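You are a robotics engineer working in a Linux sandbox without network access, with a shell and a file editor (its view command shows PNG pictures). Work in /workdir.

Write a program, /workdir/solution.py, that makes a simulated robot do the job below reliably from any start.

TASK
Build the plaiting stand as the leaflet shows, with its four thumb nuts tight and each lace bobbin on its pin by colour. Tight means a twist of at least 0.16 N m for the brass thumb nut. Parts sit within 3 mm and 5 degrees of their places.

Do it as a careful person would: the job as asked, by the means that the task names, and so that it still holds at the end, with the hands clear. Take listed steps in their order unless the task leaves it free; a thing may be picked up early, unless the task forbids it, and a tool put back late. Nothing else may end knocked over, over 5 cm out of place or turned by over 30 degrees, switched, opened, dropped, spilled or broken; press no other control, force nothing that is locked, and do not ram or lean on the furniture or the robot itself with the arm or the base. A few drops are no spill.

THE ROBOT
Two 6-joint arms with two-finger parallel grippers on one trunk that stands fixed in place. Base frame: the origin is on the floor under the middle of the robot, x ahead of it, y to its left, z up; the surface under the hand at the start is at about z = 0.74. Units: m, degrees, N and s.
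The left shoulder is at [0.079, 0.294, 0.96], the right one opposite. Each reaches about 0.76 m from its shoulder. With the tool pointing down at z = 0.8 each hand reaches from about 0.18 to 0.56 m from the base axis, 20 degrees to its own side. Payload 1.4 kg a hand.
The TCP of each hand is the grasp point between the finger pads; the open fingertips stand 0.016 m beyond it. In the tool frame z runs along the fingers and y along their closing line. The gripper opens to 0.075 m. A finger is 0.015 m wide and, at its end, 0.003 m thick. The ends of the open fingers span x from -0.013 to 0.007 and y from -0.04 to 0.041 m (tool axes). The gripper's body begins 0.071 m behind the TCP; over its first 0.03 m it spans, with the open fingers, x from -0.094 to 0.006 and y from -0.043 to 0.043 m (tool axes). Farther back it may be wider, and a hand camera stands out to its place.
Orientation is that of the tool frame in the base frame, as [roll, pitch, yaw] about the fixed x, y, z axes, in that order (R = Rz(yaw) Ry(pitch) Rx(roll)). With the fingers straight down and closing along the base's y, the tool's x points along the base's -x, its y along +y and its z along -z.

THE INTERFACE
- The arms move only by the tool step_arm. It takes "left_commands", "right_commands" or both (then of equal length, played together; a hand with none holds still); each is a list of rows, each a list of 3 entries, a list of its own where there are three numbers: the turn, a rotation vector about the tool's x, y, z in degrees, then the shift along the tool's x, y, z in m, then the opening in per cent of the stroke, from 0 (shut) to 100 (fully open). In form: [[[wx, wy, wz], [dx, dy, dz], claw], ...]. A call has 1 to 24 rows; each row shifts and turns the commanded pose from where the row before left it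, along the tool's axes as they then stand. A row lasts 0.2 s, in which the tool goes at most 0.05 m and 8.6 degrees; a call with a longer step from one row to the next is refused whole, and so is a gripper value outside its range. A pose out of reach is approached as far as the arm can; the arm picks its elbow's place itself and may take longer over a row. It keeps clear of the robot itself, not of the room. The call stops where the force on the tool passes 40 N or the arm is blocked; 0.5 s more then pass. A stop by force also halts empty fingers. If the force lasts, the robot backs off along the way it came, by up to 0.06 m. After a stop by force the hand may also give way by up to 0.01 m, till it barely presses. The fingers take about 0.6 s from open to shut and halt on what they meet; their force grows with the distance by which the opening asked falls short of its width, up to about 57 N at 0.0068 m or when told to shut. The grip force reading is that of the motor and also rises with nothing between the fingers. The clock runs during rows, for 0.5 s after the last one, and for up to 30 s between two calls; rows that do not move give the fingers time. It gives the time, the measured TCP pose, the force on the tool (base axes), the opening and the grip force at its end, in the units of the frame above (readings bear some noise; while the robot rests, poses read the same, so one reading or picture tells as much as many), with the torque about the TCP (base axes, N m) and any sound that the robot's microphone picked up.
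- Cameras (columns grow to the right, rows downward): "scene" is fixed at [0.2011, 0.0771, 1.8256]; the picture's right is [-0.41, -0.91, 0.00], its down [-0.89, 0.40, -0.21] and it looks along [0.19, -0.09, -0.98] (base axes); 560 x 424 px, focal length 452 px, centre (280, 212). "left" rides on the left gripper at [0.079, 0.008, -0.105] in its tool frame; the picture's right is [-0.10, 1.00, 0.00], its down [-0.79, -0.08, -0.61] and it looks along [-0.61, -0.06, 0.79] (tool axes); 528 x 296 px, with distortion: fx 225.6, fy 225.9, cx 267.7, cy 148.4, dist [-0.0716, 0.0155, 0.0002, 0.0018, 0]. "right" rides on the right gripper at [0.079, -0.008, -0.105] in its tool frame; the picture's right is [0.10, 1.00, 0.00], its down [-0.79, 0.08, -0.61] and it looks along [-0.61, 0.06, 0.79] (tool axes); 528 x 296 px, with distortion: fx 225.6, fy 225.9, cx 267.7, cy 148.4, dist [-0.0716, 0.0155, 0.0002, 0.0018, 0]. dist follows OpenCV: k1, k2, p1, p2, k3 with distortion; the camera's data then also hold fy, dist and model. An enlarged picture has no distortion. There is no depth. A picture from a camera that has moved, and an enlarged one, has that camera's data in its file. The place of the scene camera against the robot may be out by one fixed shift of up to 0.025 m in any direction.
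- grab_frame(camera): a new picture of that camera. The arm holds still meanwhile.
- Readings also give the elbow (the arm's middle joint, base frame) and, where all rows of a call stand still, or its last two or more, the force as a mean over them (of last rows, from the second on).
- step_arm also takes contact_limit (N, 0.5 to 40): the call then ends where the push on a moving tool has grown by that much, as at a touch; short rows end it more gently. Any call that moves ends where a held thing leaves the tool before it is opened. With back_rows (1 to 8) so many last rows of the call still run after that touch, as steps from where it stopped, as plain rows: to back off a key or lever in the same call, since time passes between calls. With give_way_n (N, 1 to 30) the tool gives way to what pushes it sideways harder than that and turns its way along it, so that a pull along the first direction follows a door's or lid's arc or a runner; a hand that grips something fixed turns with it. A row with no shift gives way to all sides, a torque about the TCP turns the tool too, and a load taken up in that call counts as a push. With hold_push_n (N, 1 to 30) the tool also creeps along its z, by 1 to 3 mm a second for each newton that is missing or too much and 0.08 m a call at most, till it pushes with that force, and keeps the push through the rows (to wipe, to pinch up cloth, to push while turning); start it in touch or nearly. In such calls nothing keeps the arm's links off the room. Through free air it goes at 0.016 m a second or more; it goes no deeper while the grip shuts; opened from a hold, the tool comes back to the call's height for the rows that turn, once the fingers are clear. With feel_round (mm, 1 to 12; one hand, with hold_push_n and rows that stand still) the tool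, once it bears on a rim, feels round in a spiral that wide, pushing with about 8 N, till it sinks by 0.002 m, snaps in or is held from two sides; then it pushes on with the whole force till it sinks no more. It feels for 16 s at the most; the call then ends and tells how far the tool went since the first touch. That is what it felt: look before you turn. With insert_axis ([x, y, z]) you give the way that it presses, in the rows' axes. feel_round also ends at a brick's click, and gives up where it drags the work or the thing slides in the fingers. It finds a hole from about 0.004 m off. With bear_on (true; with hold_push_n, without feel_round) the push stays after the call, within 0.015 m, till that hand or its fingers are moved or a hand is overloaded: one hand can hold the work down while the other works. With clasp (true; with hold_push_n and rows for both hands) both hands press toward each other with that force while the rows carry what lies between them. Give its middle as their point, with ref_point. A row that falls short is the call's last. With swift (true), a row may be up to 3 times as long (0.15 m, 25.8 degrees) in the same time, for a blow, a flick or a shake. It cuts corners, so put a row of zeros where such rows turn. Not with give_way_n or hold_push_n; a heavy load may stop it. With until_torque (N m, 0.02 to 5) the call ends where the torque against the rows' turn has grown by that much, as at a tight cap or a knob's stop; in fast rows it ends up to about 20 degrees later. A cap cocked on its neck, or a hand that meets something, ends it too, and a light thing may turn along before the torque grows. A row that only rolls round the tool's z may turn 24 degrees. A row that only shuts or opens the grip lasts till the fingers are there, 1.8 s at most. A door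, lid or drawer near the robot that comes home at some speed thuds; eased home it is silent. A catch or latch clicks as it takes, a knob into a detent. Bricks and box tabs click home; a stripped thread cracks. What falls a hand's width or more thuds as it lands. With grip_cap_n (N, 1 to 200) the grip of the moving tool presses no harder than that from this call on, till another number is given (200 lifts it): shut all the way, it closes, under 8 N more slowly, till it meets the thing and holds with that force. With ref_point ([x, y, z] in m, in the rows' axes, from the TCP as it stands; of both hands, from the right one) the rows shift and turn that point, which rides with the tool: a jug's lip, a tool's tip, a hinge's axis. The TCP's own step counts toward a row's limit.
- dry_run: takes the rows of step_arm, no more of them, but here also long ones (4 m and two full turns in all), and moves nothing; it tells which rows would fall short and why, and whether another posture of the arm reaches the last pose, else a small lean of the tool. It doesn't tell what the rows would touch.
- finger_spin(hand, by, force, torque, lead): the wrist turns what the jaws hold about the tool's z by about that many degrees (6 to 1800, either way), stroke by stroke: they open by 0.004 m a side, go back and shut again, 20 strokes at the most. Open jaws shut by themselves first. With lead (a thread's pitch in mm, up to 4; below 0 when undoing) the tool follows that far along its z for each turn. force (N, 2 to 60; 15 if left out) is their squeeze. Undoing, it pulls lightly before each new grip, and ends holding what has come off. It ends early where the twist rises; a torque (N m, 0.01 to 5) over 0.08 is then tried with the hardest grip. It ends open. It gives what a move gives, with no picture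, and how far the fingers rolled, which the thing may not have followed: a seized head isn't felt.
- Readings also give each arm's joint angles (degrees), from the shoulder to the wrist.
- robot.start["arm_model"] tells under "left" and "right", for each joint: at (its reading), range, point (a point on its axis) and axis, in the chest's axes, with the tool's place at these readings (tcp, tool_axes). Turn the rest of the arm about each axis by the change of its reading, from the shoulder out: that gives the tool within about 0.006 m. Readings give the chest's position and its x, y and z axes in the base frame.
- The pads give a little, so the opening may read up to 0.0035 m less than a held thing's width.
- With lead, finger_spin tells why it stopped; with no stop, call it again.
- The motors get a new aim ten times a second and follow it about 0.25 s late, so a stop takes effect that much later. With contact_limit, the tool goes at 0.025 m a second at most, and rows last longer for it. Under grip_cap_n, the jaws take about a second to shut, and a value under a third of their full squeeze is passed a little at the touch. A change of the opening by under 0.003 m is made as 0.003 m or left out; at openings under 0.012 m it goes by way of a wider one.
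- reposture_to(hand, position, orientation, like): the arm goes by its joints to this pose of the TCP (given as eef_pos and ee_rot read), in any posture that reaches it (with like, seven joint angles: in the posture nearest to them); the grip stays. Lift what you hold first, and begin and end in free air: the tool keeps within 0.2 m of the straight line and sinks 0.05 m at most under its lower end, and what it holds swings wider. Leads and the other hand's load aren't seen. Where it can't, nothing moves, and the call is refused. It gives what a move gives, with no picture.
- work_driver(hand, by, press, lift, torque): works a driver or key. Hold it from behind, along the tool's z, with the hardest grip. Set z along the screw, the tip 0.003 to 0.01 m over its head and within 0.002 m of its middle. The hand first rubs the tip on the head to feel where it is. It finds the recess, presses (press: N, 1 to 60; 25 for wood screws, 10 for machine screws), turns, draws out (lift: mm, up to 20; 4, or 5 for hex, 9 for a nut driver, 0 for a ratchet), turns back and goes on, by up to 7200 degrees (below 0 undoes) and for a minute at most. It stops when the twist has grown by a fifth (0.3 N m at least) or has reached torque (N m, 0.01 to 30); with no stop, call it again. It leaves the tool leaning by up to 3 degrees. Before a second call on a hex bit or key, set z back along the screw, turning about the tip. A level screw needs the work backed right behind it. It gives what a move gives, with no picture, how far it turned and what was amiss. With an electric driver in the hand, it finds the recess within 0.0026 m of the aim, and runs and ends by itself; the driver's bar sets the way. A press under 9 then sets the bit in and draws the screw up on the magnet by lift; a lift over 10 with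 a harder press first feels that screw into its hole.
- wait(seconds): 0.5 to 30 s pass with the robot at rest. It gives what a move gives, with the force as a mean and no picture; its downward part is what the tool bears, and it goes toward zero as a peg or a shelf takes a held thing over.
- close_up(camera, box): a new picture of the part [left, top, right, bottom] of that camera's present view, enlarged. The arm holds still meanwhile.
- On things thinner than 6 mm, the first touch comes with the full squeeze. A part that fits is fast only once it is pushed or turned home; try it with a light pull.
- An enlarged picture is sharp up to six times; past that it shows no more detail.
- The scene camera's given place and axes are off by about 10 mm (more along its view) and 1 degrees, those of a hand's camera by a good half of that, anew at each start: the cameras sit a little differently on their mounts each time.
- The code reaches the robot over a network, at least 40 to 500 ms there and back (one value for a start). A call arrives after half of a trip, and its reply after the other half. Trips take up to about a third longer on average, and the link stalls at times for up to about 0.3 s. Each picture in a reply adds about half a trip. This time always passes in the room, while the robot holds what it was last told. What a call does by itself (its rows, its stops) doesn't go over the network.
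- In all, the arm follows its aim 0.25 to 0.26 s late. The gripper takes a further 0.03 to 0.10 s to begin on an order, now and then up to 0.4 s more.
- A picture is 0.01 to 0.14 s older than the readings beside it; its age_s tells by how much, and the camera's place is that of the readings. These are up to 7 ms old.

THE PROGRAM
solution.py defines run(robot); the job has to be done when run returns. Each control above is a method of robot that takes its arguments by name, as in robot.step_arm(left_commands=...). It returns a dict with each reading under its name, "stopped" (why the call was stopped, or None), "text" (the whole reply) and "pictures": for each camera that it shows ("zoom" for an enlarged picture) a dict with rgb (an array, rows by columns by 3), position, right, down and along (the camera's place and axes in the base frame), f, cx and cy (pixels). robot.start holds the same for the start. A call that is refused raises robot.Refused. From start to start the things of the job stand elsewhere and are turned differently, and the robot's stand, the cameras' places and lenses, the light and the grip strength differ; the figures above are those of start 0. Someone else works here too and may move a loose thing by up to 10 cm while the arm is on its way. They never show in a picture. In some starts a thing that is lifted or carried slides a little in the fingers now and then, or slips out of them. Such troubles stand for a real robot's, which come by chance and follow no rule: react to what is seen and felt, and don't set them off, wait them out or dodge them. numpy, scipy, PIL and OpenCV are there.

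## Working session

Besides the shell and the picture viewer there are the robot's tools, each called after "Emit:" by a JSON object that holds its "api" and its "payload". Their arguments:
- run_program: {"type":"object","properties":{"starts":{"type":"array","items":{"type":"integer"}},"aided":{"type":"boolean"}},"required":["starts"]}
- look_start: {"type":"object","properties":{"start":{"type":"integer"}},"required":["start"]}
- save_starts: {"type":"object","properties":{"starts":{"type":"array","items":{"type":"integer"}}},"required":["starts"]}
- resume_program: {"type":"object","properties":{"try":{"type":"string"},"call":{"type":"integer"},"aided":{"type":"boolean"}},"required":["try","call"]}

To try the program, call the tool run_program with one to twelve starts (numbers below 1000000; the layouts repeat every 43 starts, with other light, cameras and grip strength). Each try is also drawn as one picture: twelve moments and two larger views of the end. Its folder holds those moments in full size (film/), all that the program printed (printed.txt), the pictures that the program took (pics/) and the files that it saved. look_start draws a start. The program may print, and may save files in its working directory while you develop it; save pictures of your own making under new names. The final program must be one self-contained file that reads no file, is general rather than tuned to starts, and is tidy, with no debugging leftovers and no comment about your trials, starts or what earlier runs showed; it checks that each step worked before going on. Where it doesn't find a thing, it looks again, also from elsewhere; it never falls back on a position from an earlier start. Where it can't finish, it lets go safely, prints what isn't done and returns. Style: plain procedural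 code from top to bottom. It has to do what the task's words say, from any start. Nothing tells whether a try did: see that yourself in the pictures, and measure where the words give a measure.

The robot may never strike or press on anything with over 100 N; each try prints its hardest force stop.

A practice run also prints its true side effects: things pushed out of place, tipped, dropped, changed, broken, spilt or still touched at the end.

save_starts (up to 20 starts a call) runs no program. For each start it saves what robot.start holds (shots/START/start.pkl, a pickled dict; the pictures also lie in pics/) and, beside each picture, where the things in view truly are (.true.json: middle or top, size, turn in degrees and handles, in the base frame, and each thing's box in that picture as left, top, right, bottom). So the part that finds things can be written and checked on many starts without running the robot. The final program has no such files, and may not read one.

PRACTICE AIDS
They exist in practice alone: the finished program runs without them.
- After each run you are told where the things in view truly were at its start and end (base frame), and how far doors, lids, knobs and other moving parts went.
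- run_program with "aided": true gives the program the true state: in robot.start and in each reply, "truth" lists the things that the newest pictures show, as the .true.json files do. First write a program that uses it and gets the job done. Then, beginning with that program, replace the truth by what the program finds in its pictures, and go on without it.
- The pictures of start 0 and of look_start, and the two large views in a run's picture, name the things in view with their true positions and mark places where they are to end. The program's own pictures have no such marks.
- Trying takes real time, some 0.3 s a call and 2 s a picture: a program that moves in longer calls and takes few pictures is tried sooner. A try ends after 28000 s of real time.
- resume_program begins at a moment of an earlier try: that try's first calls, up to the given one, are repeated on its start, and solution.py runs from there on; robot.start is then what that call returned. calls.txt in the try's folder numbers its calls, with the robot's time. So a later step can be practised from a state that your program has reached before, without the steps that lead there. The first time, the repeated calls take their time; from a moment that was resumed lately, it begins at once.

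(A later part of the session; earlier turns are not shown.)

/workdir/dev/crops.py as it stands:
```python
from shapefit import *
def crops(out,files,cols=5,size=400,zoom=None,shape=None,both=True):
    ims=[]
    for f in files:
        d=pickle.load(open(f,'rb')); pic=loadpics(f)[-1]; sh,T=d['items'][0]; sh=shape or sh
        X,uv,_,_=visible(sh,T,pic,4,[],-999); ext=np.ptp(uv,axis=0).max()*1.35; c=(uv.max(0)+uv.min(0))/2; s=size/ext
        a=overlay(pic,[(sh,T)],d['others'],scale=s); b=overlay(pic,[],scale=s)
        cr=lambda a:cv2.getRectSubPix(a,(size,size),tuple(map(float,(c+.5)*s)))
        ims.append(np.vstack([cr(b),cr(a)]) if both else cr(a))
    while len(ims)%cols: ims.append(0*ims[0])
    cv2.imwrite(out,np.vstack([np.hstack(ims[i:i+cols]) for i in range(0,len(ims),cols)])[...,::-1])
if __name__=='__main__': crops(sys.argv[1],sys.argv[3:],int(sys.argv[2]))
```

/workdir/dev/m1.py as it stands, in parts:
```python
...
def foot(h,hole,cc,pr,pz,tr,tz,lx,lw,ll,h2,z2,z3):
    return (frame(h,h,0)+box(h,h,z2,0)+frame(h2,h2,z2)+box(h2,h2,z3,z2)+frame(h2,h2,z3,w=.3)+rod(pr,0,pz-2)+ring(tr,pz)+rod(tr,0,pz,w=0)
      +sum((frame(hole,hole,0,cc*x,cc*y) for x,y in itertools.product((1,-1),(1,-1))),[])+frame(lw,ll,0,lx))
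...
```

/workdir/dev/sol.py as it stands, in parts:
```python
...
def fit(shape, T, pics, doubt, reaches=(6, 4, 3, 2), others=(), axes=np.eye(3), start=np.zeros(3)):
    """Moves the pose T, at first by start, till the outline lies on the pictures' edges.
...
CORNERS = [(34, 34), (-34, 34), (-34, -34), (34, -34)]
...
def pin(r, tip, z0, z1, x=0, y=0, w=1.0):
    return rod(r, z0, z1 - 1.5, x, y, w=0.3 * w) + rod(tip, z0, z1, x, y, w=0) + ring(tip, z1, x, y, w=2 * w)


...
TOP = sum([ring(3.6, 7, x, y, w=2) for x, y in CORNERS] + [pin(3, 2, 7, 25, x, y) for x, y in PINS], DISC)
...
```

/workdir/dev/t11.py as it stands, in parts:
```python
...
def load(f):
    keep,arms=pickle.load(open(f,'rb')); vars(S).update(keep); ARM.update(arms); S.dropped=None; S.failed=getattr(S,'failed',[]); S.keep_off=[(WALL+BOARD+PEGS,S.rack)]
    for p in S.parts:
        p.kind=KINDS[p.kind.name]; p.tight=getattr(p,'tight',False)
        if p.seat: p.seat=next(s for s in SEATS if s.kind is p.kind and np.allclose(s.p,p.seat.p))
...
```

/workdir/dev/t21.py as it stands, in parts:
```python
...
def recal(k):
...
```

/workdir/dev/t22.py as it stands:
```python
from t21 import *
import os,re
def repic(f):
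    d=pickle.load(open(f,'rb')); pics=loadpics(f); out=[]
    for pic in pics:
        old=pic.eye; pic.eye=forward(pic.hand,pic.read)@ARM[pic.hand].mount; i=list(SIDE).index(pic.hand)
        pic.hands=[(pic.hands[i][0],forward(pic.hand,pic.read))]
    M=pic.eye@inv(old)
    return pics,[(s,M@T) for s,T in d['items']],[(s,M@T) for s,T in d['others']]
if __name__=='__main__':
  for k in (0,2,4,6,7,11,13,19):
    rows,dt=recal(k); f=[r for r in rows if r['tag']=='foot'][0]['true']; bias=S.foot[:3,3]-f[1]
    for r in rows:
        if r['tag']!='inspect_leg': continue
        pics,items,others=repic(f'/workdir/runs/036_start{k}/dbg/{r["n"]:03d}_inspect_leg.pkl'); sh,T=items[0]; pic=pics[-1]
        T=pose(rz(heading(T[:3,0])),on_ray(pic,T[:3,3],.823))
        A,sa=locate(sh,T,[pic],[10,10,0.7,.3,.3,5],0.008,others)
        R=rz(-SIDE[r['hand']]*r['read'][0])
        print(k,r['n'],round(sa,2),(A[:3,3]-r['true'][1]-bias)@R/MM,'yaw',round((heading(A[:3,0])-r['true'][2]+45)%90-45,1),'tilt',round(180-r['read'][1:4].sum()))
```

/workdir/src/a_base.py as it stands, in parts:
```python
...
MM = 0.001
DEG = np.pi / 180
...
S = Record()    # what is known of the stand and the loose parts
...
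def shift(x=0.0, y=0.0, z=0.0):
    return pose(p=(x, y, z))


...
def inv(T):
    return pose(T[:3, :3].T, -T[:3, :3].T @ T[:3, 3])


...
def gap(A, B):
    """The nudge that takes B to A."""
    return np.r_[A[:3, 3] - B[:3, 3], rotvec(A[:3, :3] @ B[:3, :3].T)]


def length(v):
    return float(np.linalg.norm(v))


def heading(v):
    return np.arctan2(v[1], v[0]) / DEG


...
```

View /tmp/a.png

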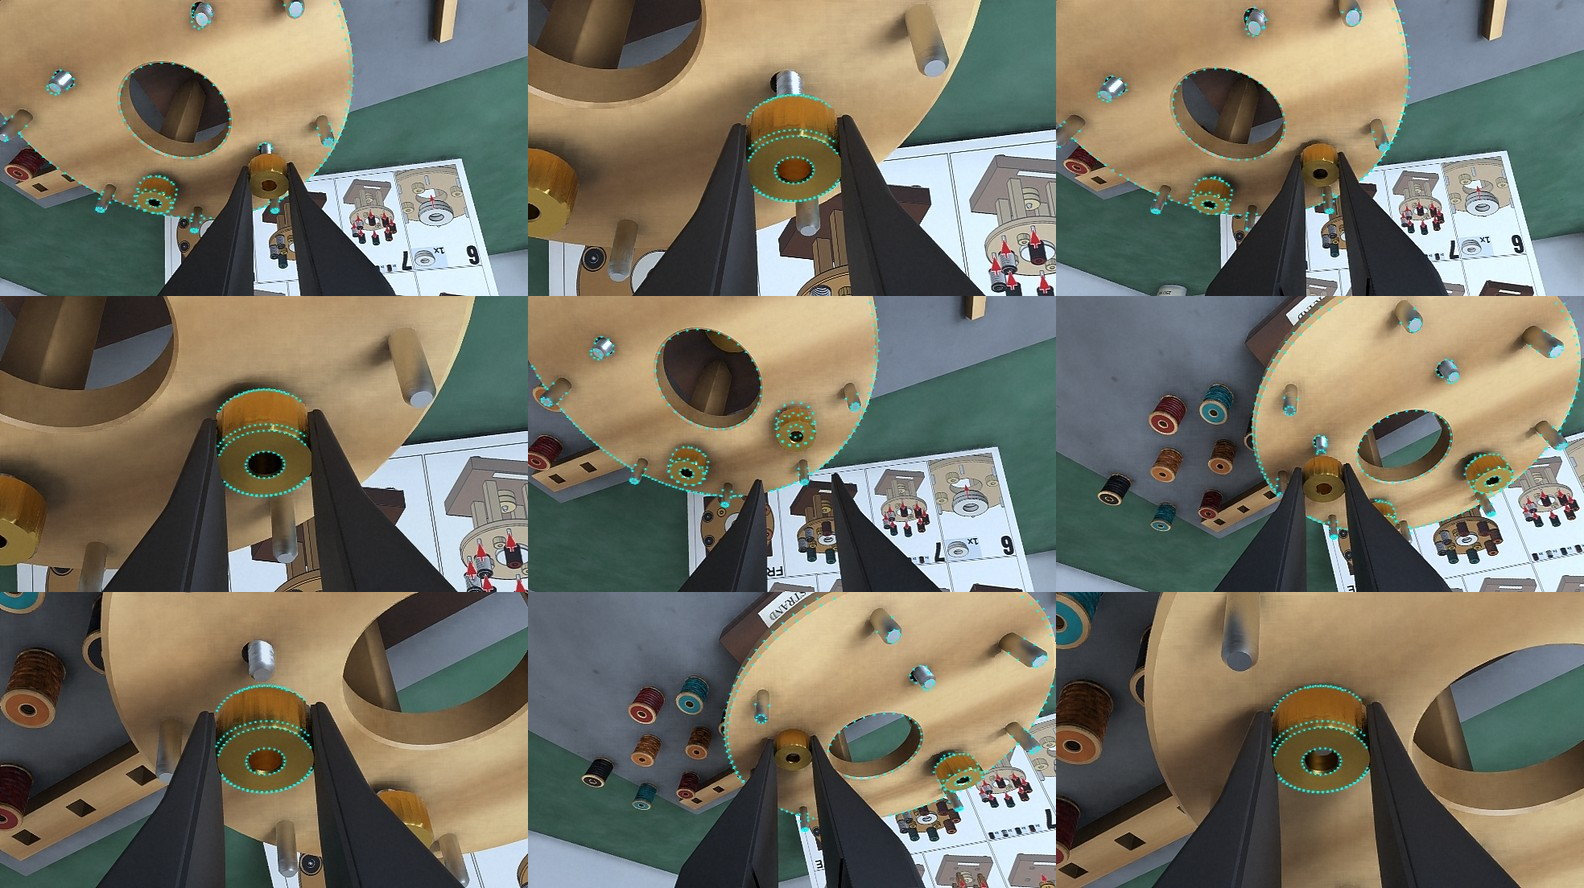

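```bash
cd /workdir/dev; python3 brief.py 036_start2 "checkpoint survey" "placed_nut" | cut -c1-700; cat > t23.py <<'EOF'
from t22 import *
rows,dt=recal(2); print(S.foot[:3,3],heading(S.foot[:3,0]))
fs=sorted(glob.glob('/workdir/runs/036_start2/dbg/*_stand.pkl'),key=lambda f:int(os.path.basename(f).split('_')[0]))
pics=[];last=None
for f in fs:
    n=int(os.path.basename(f).split('_')[0])
    if not 144<n<330: continue
    P,items,others=repic(f); pic=P[-1]
    if last is not None and length(pic.read-last)<8: continue
    last=pic.read
    T=items[0][1]@shift(z=.107); A,s=fit(TOP,T,[pic],[4,4,4,2,2,2],(5,4,3,2,2),others)
    print(n,round(s,2),gap(A,S.foot@shift(z=.107))/np.repeat([MM,DEG],3))
    if s>0.6:
        M=inv(A); pic.eye=M@pic.eye; pic.hands=[(a,M@b) for a,b in pic.hands]+[(a,M@b) for a,b in others]; pics.append(pic)
for x,y in CORNERS:
    sh=pin(2.95,2.05,7,17,0,0)
    A,s=fit(sh,shift(x*MM,y*MM,0),pics,[2,2,3,.1,.1,.1],(5,4,3,2,2)); print(x,y,round(s,2),A[:3,3]/MM-[x,y,0])
EOF
python3 t23.py
```

```text
weight[left 10] i0.83(5.2,1.0,0.1) g0.3 c36.2 HOLD0.51(-0.0,0.2,-0.2,0.0,0.1,-0.0) |H100 a(1.5,-0.6,-9.8) s8.3 s-2.2 P0.8(-0.2,-0.1,0.1) =set_weight@108/159s
 weight[right -70] i0.87(-1.8,2.8,0.1) g-0.3 c36.2 weight[left 10] i0.82(5.6,-8.4,1.2) weight[left 10] i0.8(0.8,1.1,-0.0) g3.6 TROUBLE THE FINGERS DO NOT GET ROUND THE WEIGHT =trouble@136/242s
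 weight[left 10] i0.75(-2.7,1.3,6.2) weight[left 10] i0.83(0.7,0.6,0.3) g0.0 c36.2 |H151 a(0.4,-0.4,-9.1) s0.2 P0.83(0.0,-0.0,0.9) =set_weight@158/275s
 leg[right 45] i0.83(7.6,-0.5,0.0) leg[right 45] i0.82(-0.8,-0.0,0.0) g-0.2 c17.0 HOLD0.59(1.4,-0.1,0.2,0.0,0.4,-0.0) |H178 a(-0.0,0.2,-3.8) s10.0 a(1.9,0.3,-3.8) a(3.8,-0.2,-8.2) s-3.0 P0.79(-0.0,0.1,-0.1) =set_leg@192/339s
 leg[left 55] i0.82(5.4,-0.7,0.0) g1.4 c17.0 HOLD0.47(-0.8,0.2,-0.1,-0.1,-0.2,0.1) |H208 a(0.4,0.2,-4.0) s9.7 a(0.2,-0.4,-3.3) a(2.1,1.0,-3.1) a(0.8,1.0,-3.1) a(0.5,0.6,-3.0) a(3.2,0.1,-3.7) a(1.6,0.3,-3.0) a(1.7,0.2,-3.0) a(2.3,-0.5,-3.1) a(-1.6,1.1,-3.0) a(0.6,0.3,-2.6) a(1.5,-0.5,-2.9) |H252 a(0.7,0.7,-3.8) s9.7 a(-0.2,-2.6,-3.4) a(-0.4,-2.1,-3.5) a(-0.6,0.1,-3.7) a(1.2,-0.3,-3.6) a(-0.4,-4.4,-9.4) s-2.8 P0.87(-0.1,-0.0,-0.6) =set_leg@275/467s
 leg[right 30] i0.84(-6.9,1.2,-0.1) leg[right 30] i0.76(1.9,-0.7,0.1) g-1.7 c17.0 HOLD0.54(-0.5,0.1,-0.0,-0.2,-0.1,0.1) |H295 a(0.1,1.7,-0.7) a(0.4,-0.0,-9.5) s-0.1 P0.86(0.1,-0.0,-0.6) =set_leg@305/526s
 leg[left 45] i0.81(2.5,0.1,0.1) g-0.5 c17.0 HOLD0.47(0.2,0.1,-0.2,-0.1,0.1,0.1) |H324 a(1.9,-0.4,-7.7) s-2.8 P0.85(0.0,-0.0,-1.4) =set_leg@331/578s
 top[left 10] i0.85(0.8,1.4,-0.1) g0.5 c59.9 |H346 a(-0.4,3.8,0.4) a(-0.9,2.5,0.0) a(0.1,-0.8,0.8) a(0.8,-0.8,0.8) a(0.3,-1.6,0.5) a(2.3,1.7,-0.9) s19.7 s11.7 s4.1 s3.9 a(-0.6,-1.6,-9.2) s6.9 s2.0 s2.0 P0.83(-0.1,-0.3,0.4) =set_top@371/646s
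 nut[left 10] i0.82(1.0,-0.5,0.0) g0.9 c19.2 |H385 a(0.5,-0.7,-4.6) P0.75(0.1,0.3,0.5)
[0.4 0.2 0.8] 0.45378183886910556
148 0.8 [-0.1 -1.6  0.3  0.1  0.1 -0.1]
151 0.76 [-0.4 -2.   1.  -0.2  0.1 -0.4]
155 0.76 [-0.6 -1.2 -0.1 -0.1  0.2 -0.1]
161 0.78 [-0.3 -1.4  0.4 -0.  -0.1  0. ]
165 0.74 [-0.3 -1.1  0.2 -0.3  0.1 -0. ]
168 0.76 [-0.1 -1.2 -0.2 -0.   0.1  0. ]
194 0.74 [-0.1 -0.  -0.   0.   0.1  0.2]
220 0.71 [-0.5  0.6 -0.5 -0.2  0.   0.1]
247 0.82 [ 0.  -0.9  0.1  0.1  0.1  0.5]
273 0.78 [-0.3 -0.4 -0.5 -0.5 -0.2  0.7]
301 0.84 [ 0.3 -1.5 -0.1  0.2  0.2  0.4]
328 0.74 [ 1.   0.1  0.1 -0.2 -0.2  1. ]
34 34 0.56 [-0.3  0.7 -0.3]
-34 34 0.55 [ 0.8  0.1 -1.6]
-34 -34 0.66 [ 0.1  1.  -0.5]
34 -34 0.36 [-0.2  0.3  0.7]
```

```bash
cd /workdir/runs/036_start2; grep -n "seen nut\|plan nut\|inspect nut\|TROUBLE" log.txt | head -32 | cut -c1-150; cd ../../dev; python3 - <<'EOF'
from crops import *
import glob,os
fs=sorted(glob.glob('/workdir/runs/036_start2/dbg/*_inspect_nut.pkl'),key=lambda f:int(os.path.basename(f).split('_')[0]))
for f in fs[:8]: print(os.path.basename(f),pickle.load(open(f,'rb'))['items'][0][1][:3,3]/MM)
crops('/tmp/a.png',fs[:5],5,300)
EOF
```

```text
92:   seen nut 0.36 0.99 0.53 [366. -41. 760.] 0 [49. 17. 17.] 4 True True
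109:   seen nut 0.31 0.59 0.69 [210. -80. 749.] 21 None 4 False False
134:   seen nut 0.85 0.99 1.0 [331. 297. 760.] 0 [225. 206. 114.] 4 True True
136:   seen nut 0.24 0.74 0.81 [217. -46. 746.] 0 [19. 29. 21.] 3 True False
142:   seen nut 0.89 1.0 1.0 [234. 350. 760.] 0 [228. 241. 173.] 3 True True
144:   seen nut 0.87 0.87 1.0 [333. 454. 760.] 0 [224. 212. 124.] 2 True True
146:   seen nut 0.86 0.99 1.0 [355. 411. 760.] 0 [224. 202. 109.] 1 True True
193:TROUBLE the fingers do not get round the weight
488:plan nut left tilt 10 cost 2.2 yaws 0 -16
489:plan nut left tilt 10 cost 9.3 yaws 75 -16
490:plan nut left tilt 10 cost 2.2 yaws 30 -16
491:plan nut left tilt 10 cost 2.5 yaws 15 -16
492:inspect nut 0.82 [ 1.  -0.5  0.   0.  -0.   0. ]
515:plan nut left tilt 10 cost 0.4 yaws 0 -16
516:plan nut left tilt 10 cost 7.5 yaws 75 -16
517:plan nut left tilt 10 cost 0.7 yaws 15 -16
518:inspect nut 0.83 [-0.5  0.2 -0.   0.   0.  -0. ]
524:TROUBLE the nut has left the fingers
527:   seen nut 0.81 1.0 1.0 [363. 294. 760.] 0 [189. 161.  82.] 1 True True
530:plan nut left tilt 10 cost 7.5 yaws 75 -16
531:plan nut left tilt 10 cost 0.7 yaws 15 -16
532:plan nut left tilt 10 cost 1.3 yaws 15 -16
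533:inspect nut 0.81 [ 0.7  0.8  0.  -0.  -0.  -0. ]
557:plan nut left tilt 10 cost 7.7 yaws 75 -31
558:plan nut left tilt 10 cost 1.5 yaws 15 -31
559:inspect nut 0.83 [ 0.5 -0.2  0.   0.   0.   0. ]
830:TROUBLE the nut does not go onto its seat
832:plan nut left tilt 5 cost 10.3 yaws 75 29
833:plan nut left tilt 10 cost 5.1 yaws 15 29
834:inspect nut 0.83 [ 0.2  0.6 -0.2  0.  -0.  -0. ]
1111:TROUBLE the nut does not go onto its seat
1113:plan nut left tilt 5 cost 13.5 yaws 75 -120
150_inspect_nut.pkl [334.1122 453.8779 760.0335]
157_inspect_nut.pkl [330.8035 297.6302 759.993 ]
160_inspect_nut.pkl [355.9277 411.54   760.0284]
167_inspect_nut.pkl [363.4674 294.1773 760.0031]
246_inspect_nut.pkl [364.4625 292.6805 760.0019]
327_inspect_nut.pkl [365.6542 289.2402 760.013 ]
492_inspect_nut.pkl [233.8514 347.6424 760.0211]
572_inspect_nut.pkl [234.9411 347.6455 760.0184]
```

View /tmp/a.png

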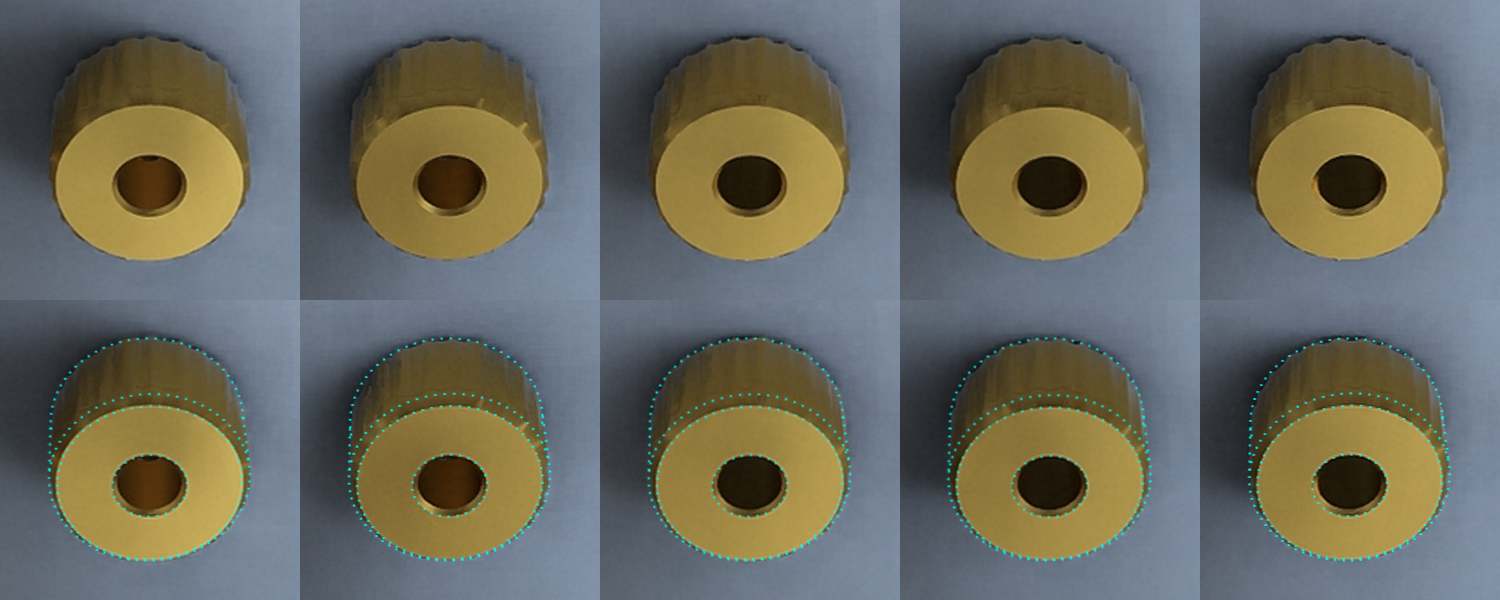

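```bash
cd /workdir/dev; for k in 4 6 7 13; do echo "=== $k"; python3 brief.py 036_start$k | sed -E 's/HOLD0\.[0-9]+\([^)]*\) ?//g' | cut -c1-520 | head -26; done
```

```text
=== 4
weight[left 10] i0.83(0.5,-2.9,0.0) g0.5 c36.7 |H137 a(1.2,-0.7,-10) s7.6 s-1.7 P0.8(-0.3,-0.2,0.1) =set_weight@145/242s
 weight[left 15] i0.86(0.9,1.3,-0.0) g2.3 c37.1 |H160 a(2.9,-0.7,-6.9) s0.9 P0.82(0.0,0.1,0.1) =set_weight@167/276s
 leg[right 35] i0.72(-5.7,2.6,-0.1) leg[right 35] i0.7(-1.9,0.4,-0.0) g-0.2 c17.1 |H184 a(-0.3,-0.5,1.3) a(0.1,2.0,2.0) a(-0.4,0.6,2.0) a(-0.6,-1.3,2.0) a(-1.5,0.5,2.0) a(-2.1,0.7,1.8) a(-1.1,-0.0,2.1) a(-1.3,0.2,1.5) a(-1.1,-1.7,2.0) a(-2.1,-1.0,2.0) a(-2.2,0.5,2.2) a(-1.3,0.7,1.9) |H226 a(1.4,0.1,1.4) a(-0.1,0.9,1.4) a(-1.0,-0.0,1.8) a(0.5,0.2,1.6) a(-0.3,-0.2,1.7) a(-1.0,0.2,2.0) a(-0.5,1.4,1.7) a(-1.6,-0.5,1.6) a(-1.2,0.3,1.7) a(-4.7,0.1,-5.7) s3.3 s3.6 a(-0.8,0.2,1.7) a(-1.4,1.0,1.9) |H270 a(3.5,0.8,2.0) a(0.1
 leg[right 45] i0.78(1.9,0.2,0.1) g0.0 c17.1 |H331 a(1.1,1.8,1.2) a(-0.6,1.4,1.0) a(0.8,1.0,1.3) a(-0.0,-0.6,1.5) a(1.7,-0.9,1.3) a(-0.7,-1.4,0.6) s14.5 a(1.1,-1.3,1.8) a(-0.7,-2.5,-11) s3.0 P0.72(-0.1,-0.0,-1.6) =set_leg@360/577s
 leg[right 50] i0.82(-3.6,1.2,-0.1) g-0.5 c17.1 |H375 a(4.6,1.0,2.4) a(-0.4,-0.5,1.5) s15.4 a(-2.8,0.1,-5.9) s2.6 s2.6 P0.75(0.1,0.1,0.4) =set_leg@390/633s
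 leg[right 25] i0.69(-3.3,3.5,-0.0) g3.5 TROUBLE THE FINGERS DO NOT GET ROUND THE LEG =trouble@400/651s
 leg[right 25] i0.79(-5.0,3.7,-0.1) leg[right 25] i0.81(0.3,0.1,0.1) g-0.3 c17.1 |H418 a(-0.7,-0.3,-9.3) s1.0 P0.81(0.0,-0.2,-0.8) =set_leg@425/700s
 leg[right 50] i0.61(4.3,-1.3,0.2) g-1.3 c17.1 |H441 a(-0.8,-0.1,-9.8) s0.9 P0.75(0.0,0.0,0.2) =set_leg@448/743s
 top[left 10] i0.31(-1.5,-9.5,0.0) top[left 10] i0.85(-0.1,-1.2,0.3) g0.8 c59.8 STAND0.0/0.0(0.0,0.0,-0.9,-0.0,0.0,0.0) STAND0.0/0.0(0.0,0.0,-0.9,-0.0,0.0,0.0) SEEK STAND 0.69 [  78.5 -118.4   -1.5   -0.    -0.   -28.9] STAND0.0/0.0(0.0,0.0,-0.9,-0.0,0.0,0.0) STAND0.0/0.0(0.0,0.0,-0.9,-0.0,0.0,0.0) SEEK STAND 0.5 [  44.7 -109.6   -0.9   -0.    -0.    15.4] |H482 a(0.8,-0.1,-1.9) s18.8 s13.3 s6.7 s2.1 s2.1 P0.78(0.0,0.0,0.1) =set_top@493/817s
 nut[left 25] i0.86(-1.8,-0.3,-0.0) g0.4 c19.6 |H511 a(-1.5,-0.6,-3.7) a(-0.4,-0.7,-3.3) P0.77(-0.4,-0.4,-0.4) =placed_nut@522/866s
 =set_nut@523/867s
 nut[left 20] i0.84(-2.4,-0.9,-0.0) g0.6 c19.6 |H537 a(-1.8,-0.3,-3.5) P0.8(-0.2,-0.4,-0.3) =placed_nut@545/906s
 =set_nut@546/907s
 nut[right 25] i0.8(4.7,-1.0,0.1) g-0.2 c18.9 |H562 a(-0.1,1.5,-5.5) P0.81(-0.2,0.0,-0.8) =placed_nut@570/950s
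 =set_nut@571/952s
 TROUBLE NO WAY IS OPEN TO TAKE A NUT =trouble@572/983s
 TROUBLE NO WAY IS OPEN TO TAKE A NUT =trouble@573/1014s
 TROUBLE NO WAY IS OPEN TO TAKE A NUT =trouble@574/1045s
 TROUBLE NO WAY IS OPEN TO TAKE A NUT =trouble@575/1076s
 TROUBLE NO WAY IS OPEN TO TAKE A NUT =trouble@576/1107s
 TROUBLE NO WAY IS OPEN TO TAKE A NUT =trouble@577/1139s
 TROUBLE NO WAY IS OPEN TO TAKE A NUT =trouble@578/1170s
 TROUBLE NO WAY IS OPEN TO TAKE A NUT =trouble@579/1201s

=== 6
weight[left 10] i0.88(1.5,1.5,0.1) g-0.2 c36.5 |H98 a(0.3,-0.5,-8.5) s11.2 s1.0 P0.84(-0.1,-0.1,0.5) =set_weight@106/148s
 weight[left 10] i0.84(-0.9,-1.1,-0.0) g-0.6 c37.2 |H118 a(-0.6,-0.0,-9.7) s0.7 P0.84(-0.1,0.2,0.0) =set_weight@125/179s
 leg[right 50] i0.83(9.5,-2.3,0.0) leg[right 50] i0.86(0.5,0.3,0.1) g-2.6 c17.1 |H144 a(2.3,-0.8,-4.0) s9.7 a(0.1,0.4,-5.0) a(1.6,0.2,-5.4) a(2.7,-1.1,-5.3) a(4.7,-0.0,-5.3) a(0.3,0.4,-5.5) a(1.5,-1.2,-5.3) a(3.2,0.7,-5.8) a(-0.7,-0.1,-5.6) a(6.1,0.3,-5.5) a(4.7,-1.8,-5.9) a(3.3,-0.5,-5.6) |H188 a(-0.3,0.4,-5.6) s7.9 a(-0.4,-2.1,-5.7) a(-1.4,-0.6,-5.4) a(1.3,-0.7,-5.3) a(0.7,0.4,-5.3) a(-0.7,-3.9,-5.5) a(-0.2,-5.1,-5.2) a(-1.2,-6.1,-5.8) a(-2.0,-7.1,-5.5) a(-0.7,-5.8,-5.5) a(0.3,-2.7,-5.5) a(-0.5,1.0,-5.5) |H232 a(
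 leg[left 65] i0.84(7.5,-1.2,-0.0) leg[left 65] i0.84(-1.2,1.9,-0.1) g0.1 c17.1 |H259 a(2.2,0.4,-8.4) s2.5 s2.4 P0.83(0.0,-0.1,-0.9) =set_leg@267/410s
 leg[right 35] i0.79(-3.2,4.2,-0.1) g1.0 c17.1 |H282 a(0.9,0.1,2.1) a(0.0,-1.5,-10) s2.1 s2.1 P0.82(0.0,0.0,-0.6) =set_leg@293/458s
 leg[left 55] i0.83(13,-1.3,0.0) TROUBLE THE LEFT HAND DID NOT GET THROUGH =trouble@301/481s
 leg[left 55] i0.76(8.5,1.4,0.0) leg[left 55] i0.86(-14,-0.1,5.9) leg[left 55] i0.87(-2.3,-2.2,0.4) g-0.4 c17.1 |H325 a(5.0,-1.5,-5.4) s-0.2 P0.79(0.0,-0.2,-0.2) =set_leg@332/535s
 top[left 10] i0.27(-12,-5.2,-0.0) top[left 10] i0.86(-0.2,-0.9,-0.4) g-0.8 c60.0 |H357 a(0.8,-0.3,-2.3) s11.9 s4.0 s1.3 P0.85(-0.1,0.0,-0.0) =set_top@366/589s
 nut[left 15] i0.83(-0.3,-2.2,-0.0) g0.2 c18.6 |H382 a(2.8,-0.1,-0.5) a(-0.8,-0.6,-3.4) P0.78(0.1,0.0,0.8) =placed_nut@393/629s
 =set_nut@394/630s
 nut[left 10] i0.8(-1.0,-0.9,-0.0) g0.1 c18.6 |H407 a(-1.2,-0.2,-4.1) P0.75(-0.0,-0.2,0.6) =placed_nut@415/664s
 =set_nut@416/665s
 nut[left 10] i0.82(-1.2,-1.2,-0.0) g0.6 c18.6 |H429 a(-0.4,-0.2,-3.3) P0.78(0.0,-0.0,0.3) =placed_nut@437/699s
 =set_nut@438/700s
 nut[left 10] i0.81(3.0,-2.6,-0.0) g-0.2 c18.6 |H451 a(0.2,-0.7,-3.5) P0.82(0.1,-0.1,1.0) =placed_nut@459/731s
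 =set_nut@460/732s
 guide[left 10] i0.86(1.4,-1.3,-0.0) g-0.7 c55.9 |H473 a(-0.5,0.8,-7.5) s1.4 P0.82(0.0,0.5,0.6) =set_guide@480/770s
 bobbin[left 20] i0.84(6.3,1.3,0.1) bobbin[left 20] i0.84(0.5,0.9,-0.0) g-0.1 c23.9 |H499 a(-0.1,0.2,-2.0) s15.8 a(1.5,-0.4,-7.5) s-1.0 P0.81(0.1,0.1,0.2) =set_bobbin@510/819s
 bobbin[right 50] i0.77(5.4,7.1,-1.0) bobbin[right 60] i0.76(0.5,0.2,-0.1) bobbin[right 60] i0.77(0.1,-0.5,0.1) bobbin[right 60] i0.8(0.9,-1.6,-0.1) bobbin[right 60] i0.76(-0.4,-0.7,0.0) bobbin[right 60] i0.77(0.3,0.2,-0.0) bobbin[right 60] i0.8(-0.1,0.6,-0.1) bobbin[right 60] i0.79(-0.0,1.7,-0.0)
=== 7
weight[left 25] i0.83(2.7,-1.4,0.2) g0.6 c36.0 |H98 a(0.2,-1.0,-7.4) s9.0 s-0.7 P0.82(0.0,0.0,0.6) =set_weight@106/167s
 weight[left 25] i0.86(2.3,1.6,0.0) g0.8 c37.1 |H119 a(-0.1,0.1,-9.8) s0.0 P0.81(-0.0,0.1,-0.0) =set_weight@126/201s
 leg[right 35] i0.82(-0.2,3.7,-0.1) g0.1 c17.3 |H141 a(0.4,-0.2,-13) s0.2 P0.81(0.1,-0.2,0.1) =set_leg@148/246s
 leg[right 50] i0.87(-3.3,1.1,-0.1) g1.3 c17.3 |H164 a(3.9,3.4,1.0) a(-1.1,-0.5,-8.8) s1.8 s1.4 P0.71(0.0,-0.0,0.3) =set_leg@175/296s
 leg[right 30] i0.79(3.2,1.1,-0.0) g-0.0 c17.3 |H190 a(0.5,-0.6,-4.2) s-0.5 P0.76(0.0,-0.2,-0.0) =set_leg@197/336s
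 leg[right 35] i0.82(4.3,1.0,0.0) g1.5 c17.3 |H214 a(1.2,1.1,-1.0) s12.9 a(1.9,-0.2,-9.4) s-0.7 P0.73(0.0,0.2,0.2) =set_leg@225/385s
 top[left 30] i0.35(-1.4,-12,0.0) top[left 30] i0.82(-0.6,-0.2,1.0) g0.0 c59.8 |H249 a(3.8,-2.3,1.3) a(2.0,-1.6,1.0) a(1.4,-0.2,1.0) a(1.5,0.2,0.7) a(-0.0,0.7,1.1) a(-0.2,1.6,1.0) a(-0.9,0.0,1.0) a(-2.3,2.3,0.8) a(-2.0,2.5,0.8) a(1.3,-1.2,0.8) a(-0.4,-0.0,0.8) a(-0.9,1.4,0.8) |H281 a(-0.7,0.1,-11) s2.2 s2.0 P0.77(0.1,-0.0,-0.1) =set_top@289/509s
 nut[right 40] i0.87(-0.6,-2.0,0.1) g-0.1 c19.8 |H303 a(1.1,-0.2,0.3) a(-0.1,-0.3,3.2) a(-1.0,-1.4,-0.7) a(-0.5,0.2,1.3) a(-1.6,-0.5,2.1) a(-3.0,-2.2,-1.1) a(-1.3,1.3,-3.6) P0.71(-0.3,0.4,-0.4) =placed_nut@329/578s
 =set_nut@330/579s
 nut[left 35] i0.84(-3.3,-2.3,-0.1) g0.1 c19.4 |H346 a(3.7,-1.6,-0.5) STAND0.47/0.66(0.1,-0.0,-0.1,0.0,0.0,-0.1) a(1.4,-1.2,-0.2) a(-3.4,1.5,-3.6) STAND0.44/0.68(-0.3,0.6,-0.2,-0.0,-0.0,0.0) P0.75(-0.2,-0.5,-0.4) =placed_nut@360/633s
 =set_nut@361/634s
 nut[left 30] i0.86(2.7,-0.3,-0.0) g0.5 c19.8 |H374 a(4.1,-2.2,-0.4) STAND0.48/0.79(-0.1,0.0,-0.1,-0.0,-0.0,0.0) a(3.1,-2.1,0.5) a(-3.9,2.9,-3.0) STAND0.49/0.82(-0.3,0.1,-0.1,-0.0,-0.0,0.1) a(-3.7,2.3,-3.2) STAND0.45/0.81(-0.1,-0.0,-0.0,0.0,-0.0,0.0) P0.78(0.1,0.1,0.4) =placed_nut@391/685s
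 =set_nut@392/687s
 nut[left 25] i0.8(1.5,-2.6,-0.0) g0.1 c19.8 |H405 a(0.2,-0.7,-3.9) P0.74(-0.3,-0.5,0.4) =placed_nut@413/724s
 =set_nut@414/725s
 guide[left 35] i0.88(0.0,-2.9,-0.1) g-0.4 c56.9 |H427 a(-0.5,0.4,-10) s1.5 P0.87(0.1,-0.3,1.2) =set_guide@434/766s
 bobbin[right 45] i0.86(0.3,-8.5,-0.0) bobbin[right 45] i0.87(0.5,-2.5,-0.0) g0.2 c24.8 |H451 a(4.9,2.0,-0.2) a(-3.2,-1.6,-12) s0.5 P0.8(0.1,-0.1,0.2) =set_bobbin@461/816s
 bobbin[left 45] i0.9(3.2,-6.8,0.2) bobbin[left 45] i0.89(-0.7,-1.0,0.0) g1.0 c24.5 |H481 a(1.5,-2.1,-6.7) s9.4 s3.4 s1.9 P0.77(-0.1,-0.3,0.5) =set_bobbin@490/871s
 bobbin[right 50] i0.91(-3.4,2.2,-0.0) g0.1 c24.5 |H505 a(3.6,2.4,0.4) a(-1.7,-0.8,-11) s1.0 P0.82(0.1,-0.0,0.3) =set_bobbin@515/920s
 bobbin[right 50] i0.82(7.4,-5.4,0.2) bobbin[right 50] i0.84(-9.2,6.1,-0.2) bobbin[right 50] i0.84(9.0,-7.6,0.1) bobbin[right 50] i0.83(-9.5,7.6,-0.1) bobbin[right 50] i0.84(11,-6.4,0.2) bobbin[right 50] i0.84(-10,6.2,-0.2) bobbin[right 50] i0.82(9.0,-6.1,0.2) bobbin[right 50] i0.84(-8.9,6.2,-0.1)
=== 13
weight[left -20] i0.74(2.1,-3.7,0.1) g3.1 TROUBLE THE FINGERS DO NOT GET ROUND THE WEIGHT =trouble@102/198s
 weight[left -20] i0.87(-1.1,4.7,-0.1) g0.3 c36.6 |H118 a(-0.3,-0.3,-9.9) s7.3 s0.7 P0.81(-0.1,0.1,0.8) =set_weight@126/261s
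 weight[left -20] i0.87(1.9,3.3,0.1) g2.2 c36.2 STAND0.72/0.66(-4.0,-5.7,0.5,-0.0,0.0,-0.3) |H143 a(-0.6,-1.2,-4.6) s13.3 a(0.7,0.4,-8.2) s-2.3 P0.81(0.0,-0.1,0.2) =set_weight@154/323s
 leg[right 10] i0.74(-0.5,3.2,-0.0) g-1.4 c17.2 |H172 a(2.7,-1.4,-1.1) s12.8 a(1.5,1.1,-8.3) s-0.7 P0.82(-0.0,0.0,-0.4) =set_leg@183/384s
 leg[right 20] i0.83(-1.0,1.7,-0.0) g-0.3 c17.2 |H197 a(-1.3,0.2,-11) s0.6 P0.78(0.1,-0.0,0.1) =set_leg@204/432s
 leg[right 10] i0.8(0.2,1.8,-0.0) g0.6 c17.0 |H218 a(-0.2,0.1,-9.1) s-1.1 P0.75(-0.0,0.0,-0.4) =set_leg@225/477s
 leg[right 10] i0.81(0.1,2.2,0.0) g-2.7 c17.2 |H241 a(1.4,0.4,8.0) a(-0.3,0.3,-5.0) s8.8 a(-0.5,1.4,7.9) a(-3.2,-0.4,8.1) a(-3.6,1.6,8.3) a(-3.5,1.1,8.3) a(-3.8,1.6,8.0) a(-5.0,-0.9,8.0) a(-0.2,-0.6,-5.4) s8.4 a(-1.6,0.5,-5.5) s8.1 a(-0.8,-0.5,-5.2) s8.4 a(-5.3,-0.6,7.8) |H287 a(0.7,-0.2,-6.0) s7.8 a(0.3,2.9,7.3) a(0.2,-2.3,7.6) a(-0.1,-4.9,7.2) a(0.1,0.4,-4.5) s9.2 a(2.7,0.0,9.1) a(0.8,-1.8,8.9) a(2.2,-4.2,8.7) a(2.2,-2.9,8.6) a(1.1,-0.1,-4.7) s9.2 a(1.4,-5.5,8.5) a(2.7,-3.2,8.8) |H333 a(-0.1,0.2,-4.1) s9.7 a(2.5,
 leg[right 35] i0.62(-2.9,1.0,-4.6) g-2.7 c17.2 |H424 a(1.0,-0.7,3.7) a(-0.7,0.9,3.7) a(-0.7,-0.3,3.7) a(-4.0,0.2,-8.8) s4.0 a(-3.8,-0.6,-8.8) s3.9 a(-0.3,-1.0,3.3) a(-0.3,-2.4,3.4) a(-3.4,0.4,-8.4) s4.0 s3.8 a(-0.5,-2.3,3.6) STAND0.3/0.68(-0.3,-0.8,0.0,0.0,-0.0,0.0) STAND0.51/0.72(3.5,-2.9,4.7,-0.1,0.0,0.2) a(-1.6,-0.5,-0.9) s13.0 STAND0.33/0.72(0.3,0.7,0.1,-0.0,0.0,0.0) STAND0.73/0.67(-3.4,2.5,-4.9,0.0,-0.1,-0.1) a(-0.7,-1.5,3.7) a(-3.0,0.5,-8.0) s4.2 s4.3 |H474 a(1.6,1.3,2.9) a(0.8,-2.1,-8.5) s3.8 s3.7 a(-0.4,-1
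 top[left 10] i0.84(-0.9,-2.3,-0.9) g-0.1 c60.0 |H507 a(1.1,-0.8,-0.7) a(-0.6,0.3,-5.3) s9.4 s3.2 s2.2 P0.8(-0.1,0.1,0.2) =set_top@518/1098s
 nut[right 30] i0.72(-3.3,0.3,-0.1) g0.8 c18.4 |H535 a(-0.0,0.4,-3.5) P0.73(-0.1,-0.2,1.1) =placed_nut@543/1157s
 =set_nut@544/1158s
 nut[left 15] i0.78(-1.0,0.1,-0.0) g1.0 c19.7 |H558 a(-0.7,0.1,-3.0) P0.7(0.0,-0.1,0.9) =placed_nut@566/1206s
 =set_nut@567/1207s
 nut[left 10] i0.76(4.8,-1.3,0.0) g1.0 c18.5 |H582 a(0.2,0.2,-6.3) P0.69(0.1,-0.4,-1.0) =placed_nut@590/1258s
 =set_nut@591/1259s
 nut[left 10] i0.8(-3.1,-4.2,-0.0) g-0.6 c18.5 |H606 a(1.1,-1.1,-0.2) a(0.0,0.2,-1.6) P0.67(-0.1,-0.3,1.6) =placed_nut@617/1313s
 =set_nut@618/1315s
 TROUBLE NO CLEAR WAY FOR THE RIGHT HAND =trouble@620/1326s
 TROUBLE NO CLEAR WAY FOR THE RIGHT HAND =trouble@621/1332s
 TROUBLE NO CLEAR WAY FOR THE RIGHT HAND =trouble@622/1339s
 TROUBLE NO CLEAR WAY FOR THE RIGHT HAND =trouble@623/1347s
 TROUBLE NO CLEAR WAY FOR THE RIGHT HAND =trouble@624/1354s
 TROUBLE NO CLEAR WAY FOR THE RIGHT HAND =trouble@625/1360s
 TROUBLE NO CLEAR WAY FOR THE RIGHT HAND =trouble@626/1367s
 TROUBLE NO CLEAR WAY FOR THE RIGHT HAND =trouble@627/1374s
```

```bash
cd /workdir/runs/036_start13; grep -n "call 241" -B12 -A8 log.txt | cut -c1-150; grep -n "STAND\|stand 3.0 0.0" -A1 ../036_start4/log.txt | head -6; cd dbg; python3 - <<'EOF'
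import cv2,numpy as np,glob
fs=['091_hold','096_hold','098_hold','100_hold']
fs=[f+'.jpg' for f in fs]+sorted(glob.glob('../../036_start4/dbg/21[89]_*.jpg'))
print(fs)
ims=[cv2.resize(cv2.imread(f)[:,-528:],None,fx=1.3,fy=1.3,interpolation=cv2.INTER_CUBIC) for f in fs]
cv2.imwrite('/tmp/a.png',np.vstack([np.hstack(ims[i:i+2]) for i in range(0,len(ims),2)]))
EOF
```

```text
293-plan leg right tilt 10 cost 8.6 yaws 1 1
294-inspect leg 0.81 [ 0.1  2.2  0.  -0.1 -0.   1.7]
295-   [094_inspect_leg t=483.2]
296-      settle [ 0.8  0.   2.1  0.1 -0.2 -0.1]
297-      settle [-0.4 -0.1 -1.5 -0.1  0.3  0.1]
298-      settle [-0.3  0.2 -2.6  0.1 -0.   0.1]
299-   at grip [-0.9 -1.  -2.7 -0.   0.3  0.1]
300-   closed 0.0172 52.2 [-0.1  0.6  0.3  0.1  0.   0. ]
301-   stand 3.0 0.72 0.69 [ 0.55 -0.2   0.92  0.   -0.02  0.18]
302-   [095_stand t=507.3]
303-   hold 0.58 0.45 [-0.14 -0.    0.09 -0.    0.   -0.04]
304-   [096_hold t=507.3]
305:== checkpoint hover_leg: call 241 t=510.7 wall=07:37:55 cpu=89
306-   attempt 0 [1.4 0.4 8. ] offset [0. 0. 0.] drift [ 0.9  0.4  4.4  0.4 -0.3  0. ] [0.7, 0.5, 9.9] 514.2
307-   stand 1.0 0.74 0.69 [-0.24 -0.45 -0.05 -0.   -0.   -0.05]
308-   [097_stand t=514.2]
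309-   hold 0.6 0.45 [-0.08  0.    0.07  0.04 -0.01 -0.05]
310-   [098_hold t=514.2]
311-      seen [1.8 0.7 8. ]
312-   attempt 1 [-0.3  0.3 -5. ] offset [-1.8 -0.3 -0. ] drift [ 1.1  0.2  4.4  0.4 -0.3  0. ] [0.3, 0.0, 4.8] 519.5
313-   sink [0.1 0.3 8.8] [1.7, 1.6, 9.3]
661:   stand 3.0 0.0 0.0 [ 0.    0.   -0.86 -0.01  0.    0.  ]
662-   [218_stand t=782.0]
--
667:   stand 3.0 0.0 0.0 [ 0.    0.   -0.86 -0.01  0.    0.  ]
668-   [221_stand t=789.4]
['091_hold.jpg', '096_hold.jpg', '098_hold.jpg', '100_hold.jpg', '../../036_start4/dbg/218_stand.jpg', '../../036_start4/dbg/219_stand.jpg']
```

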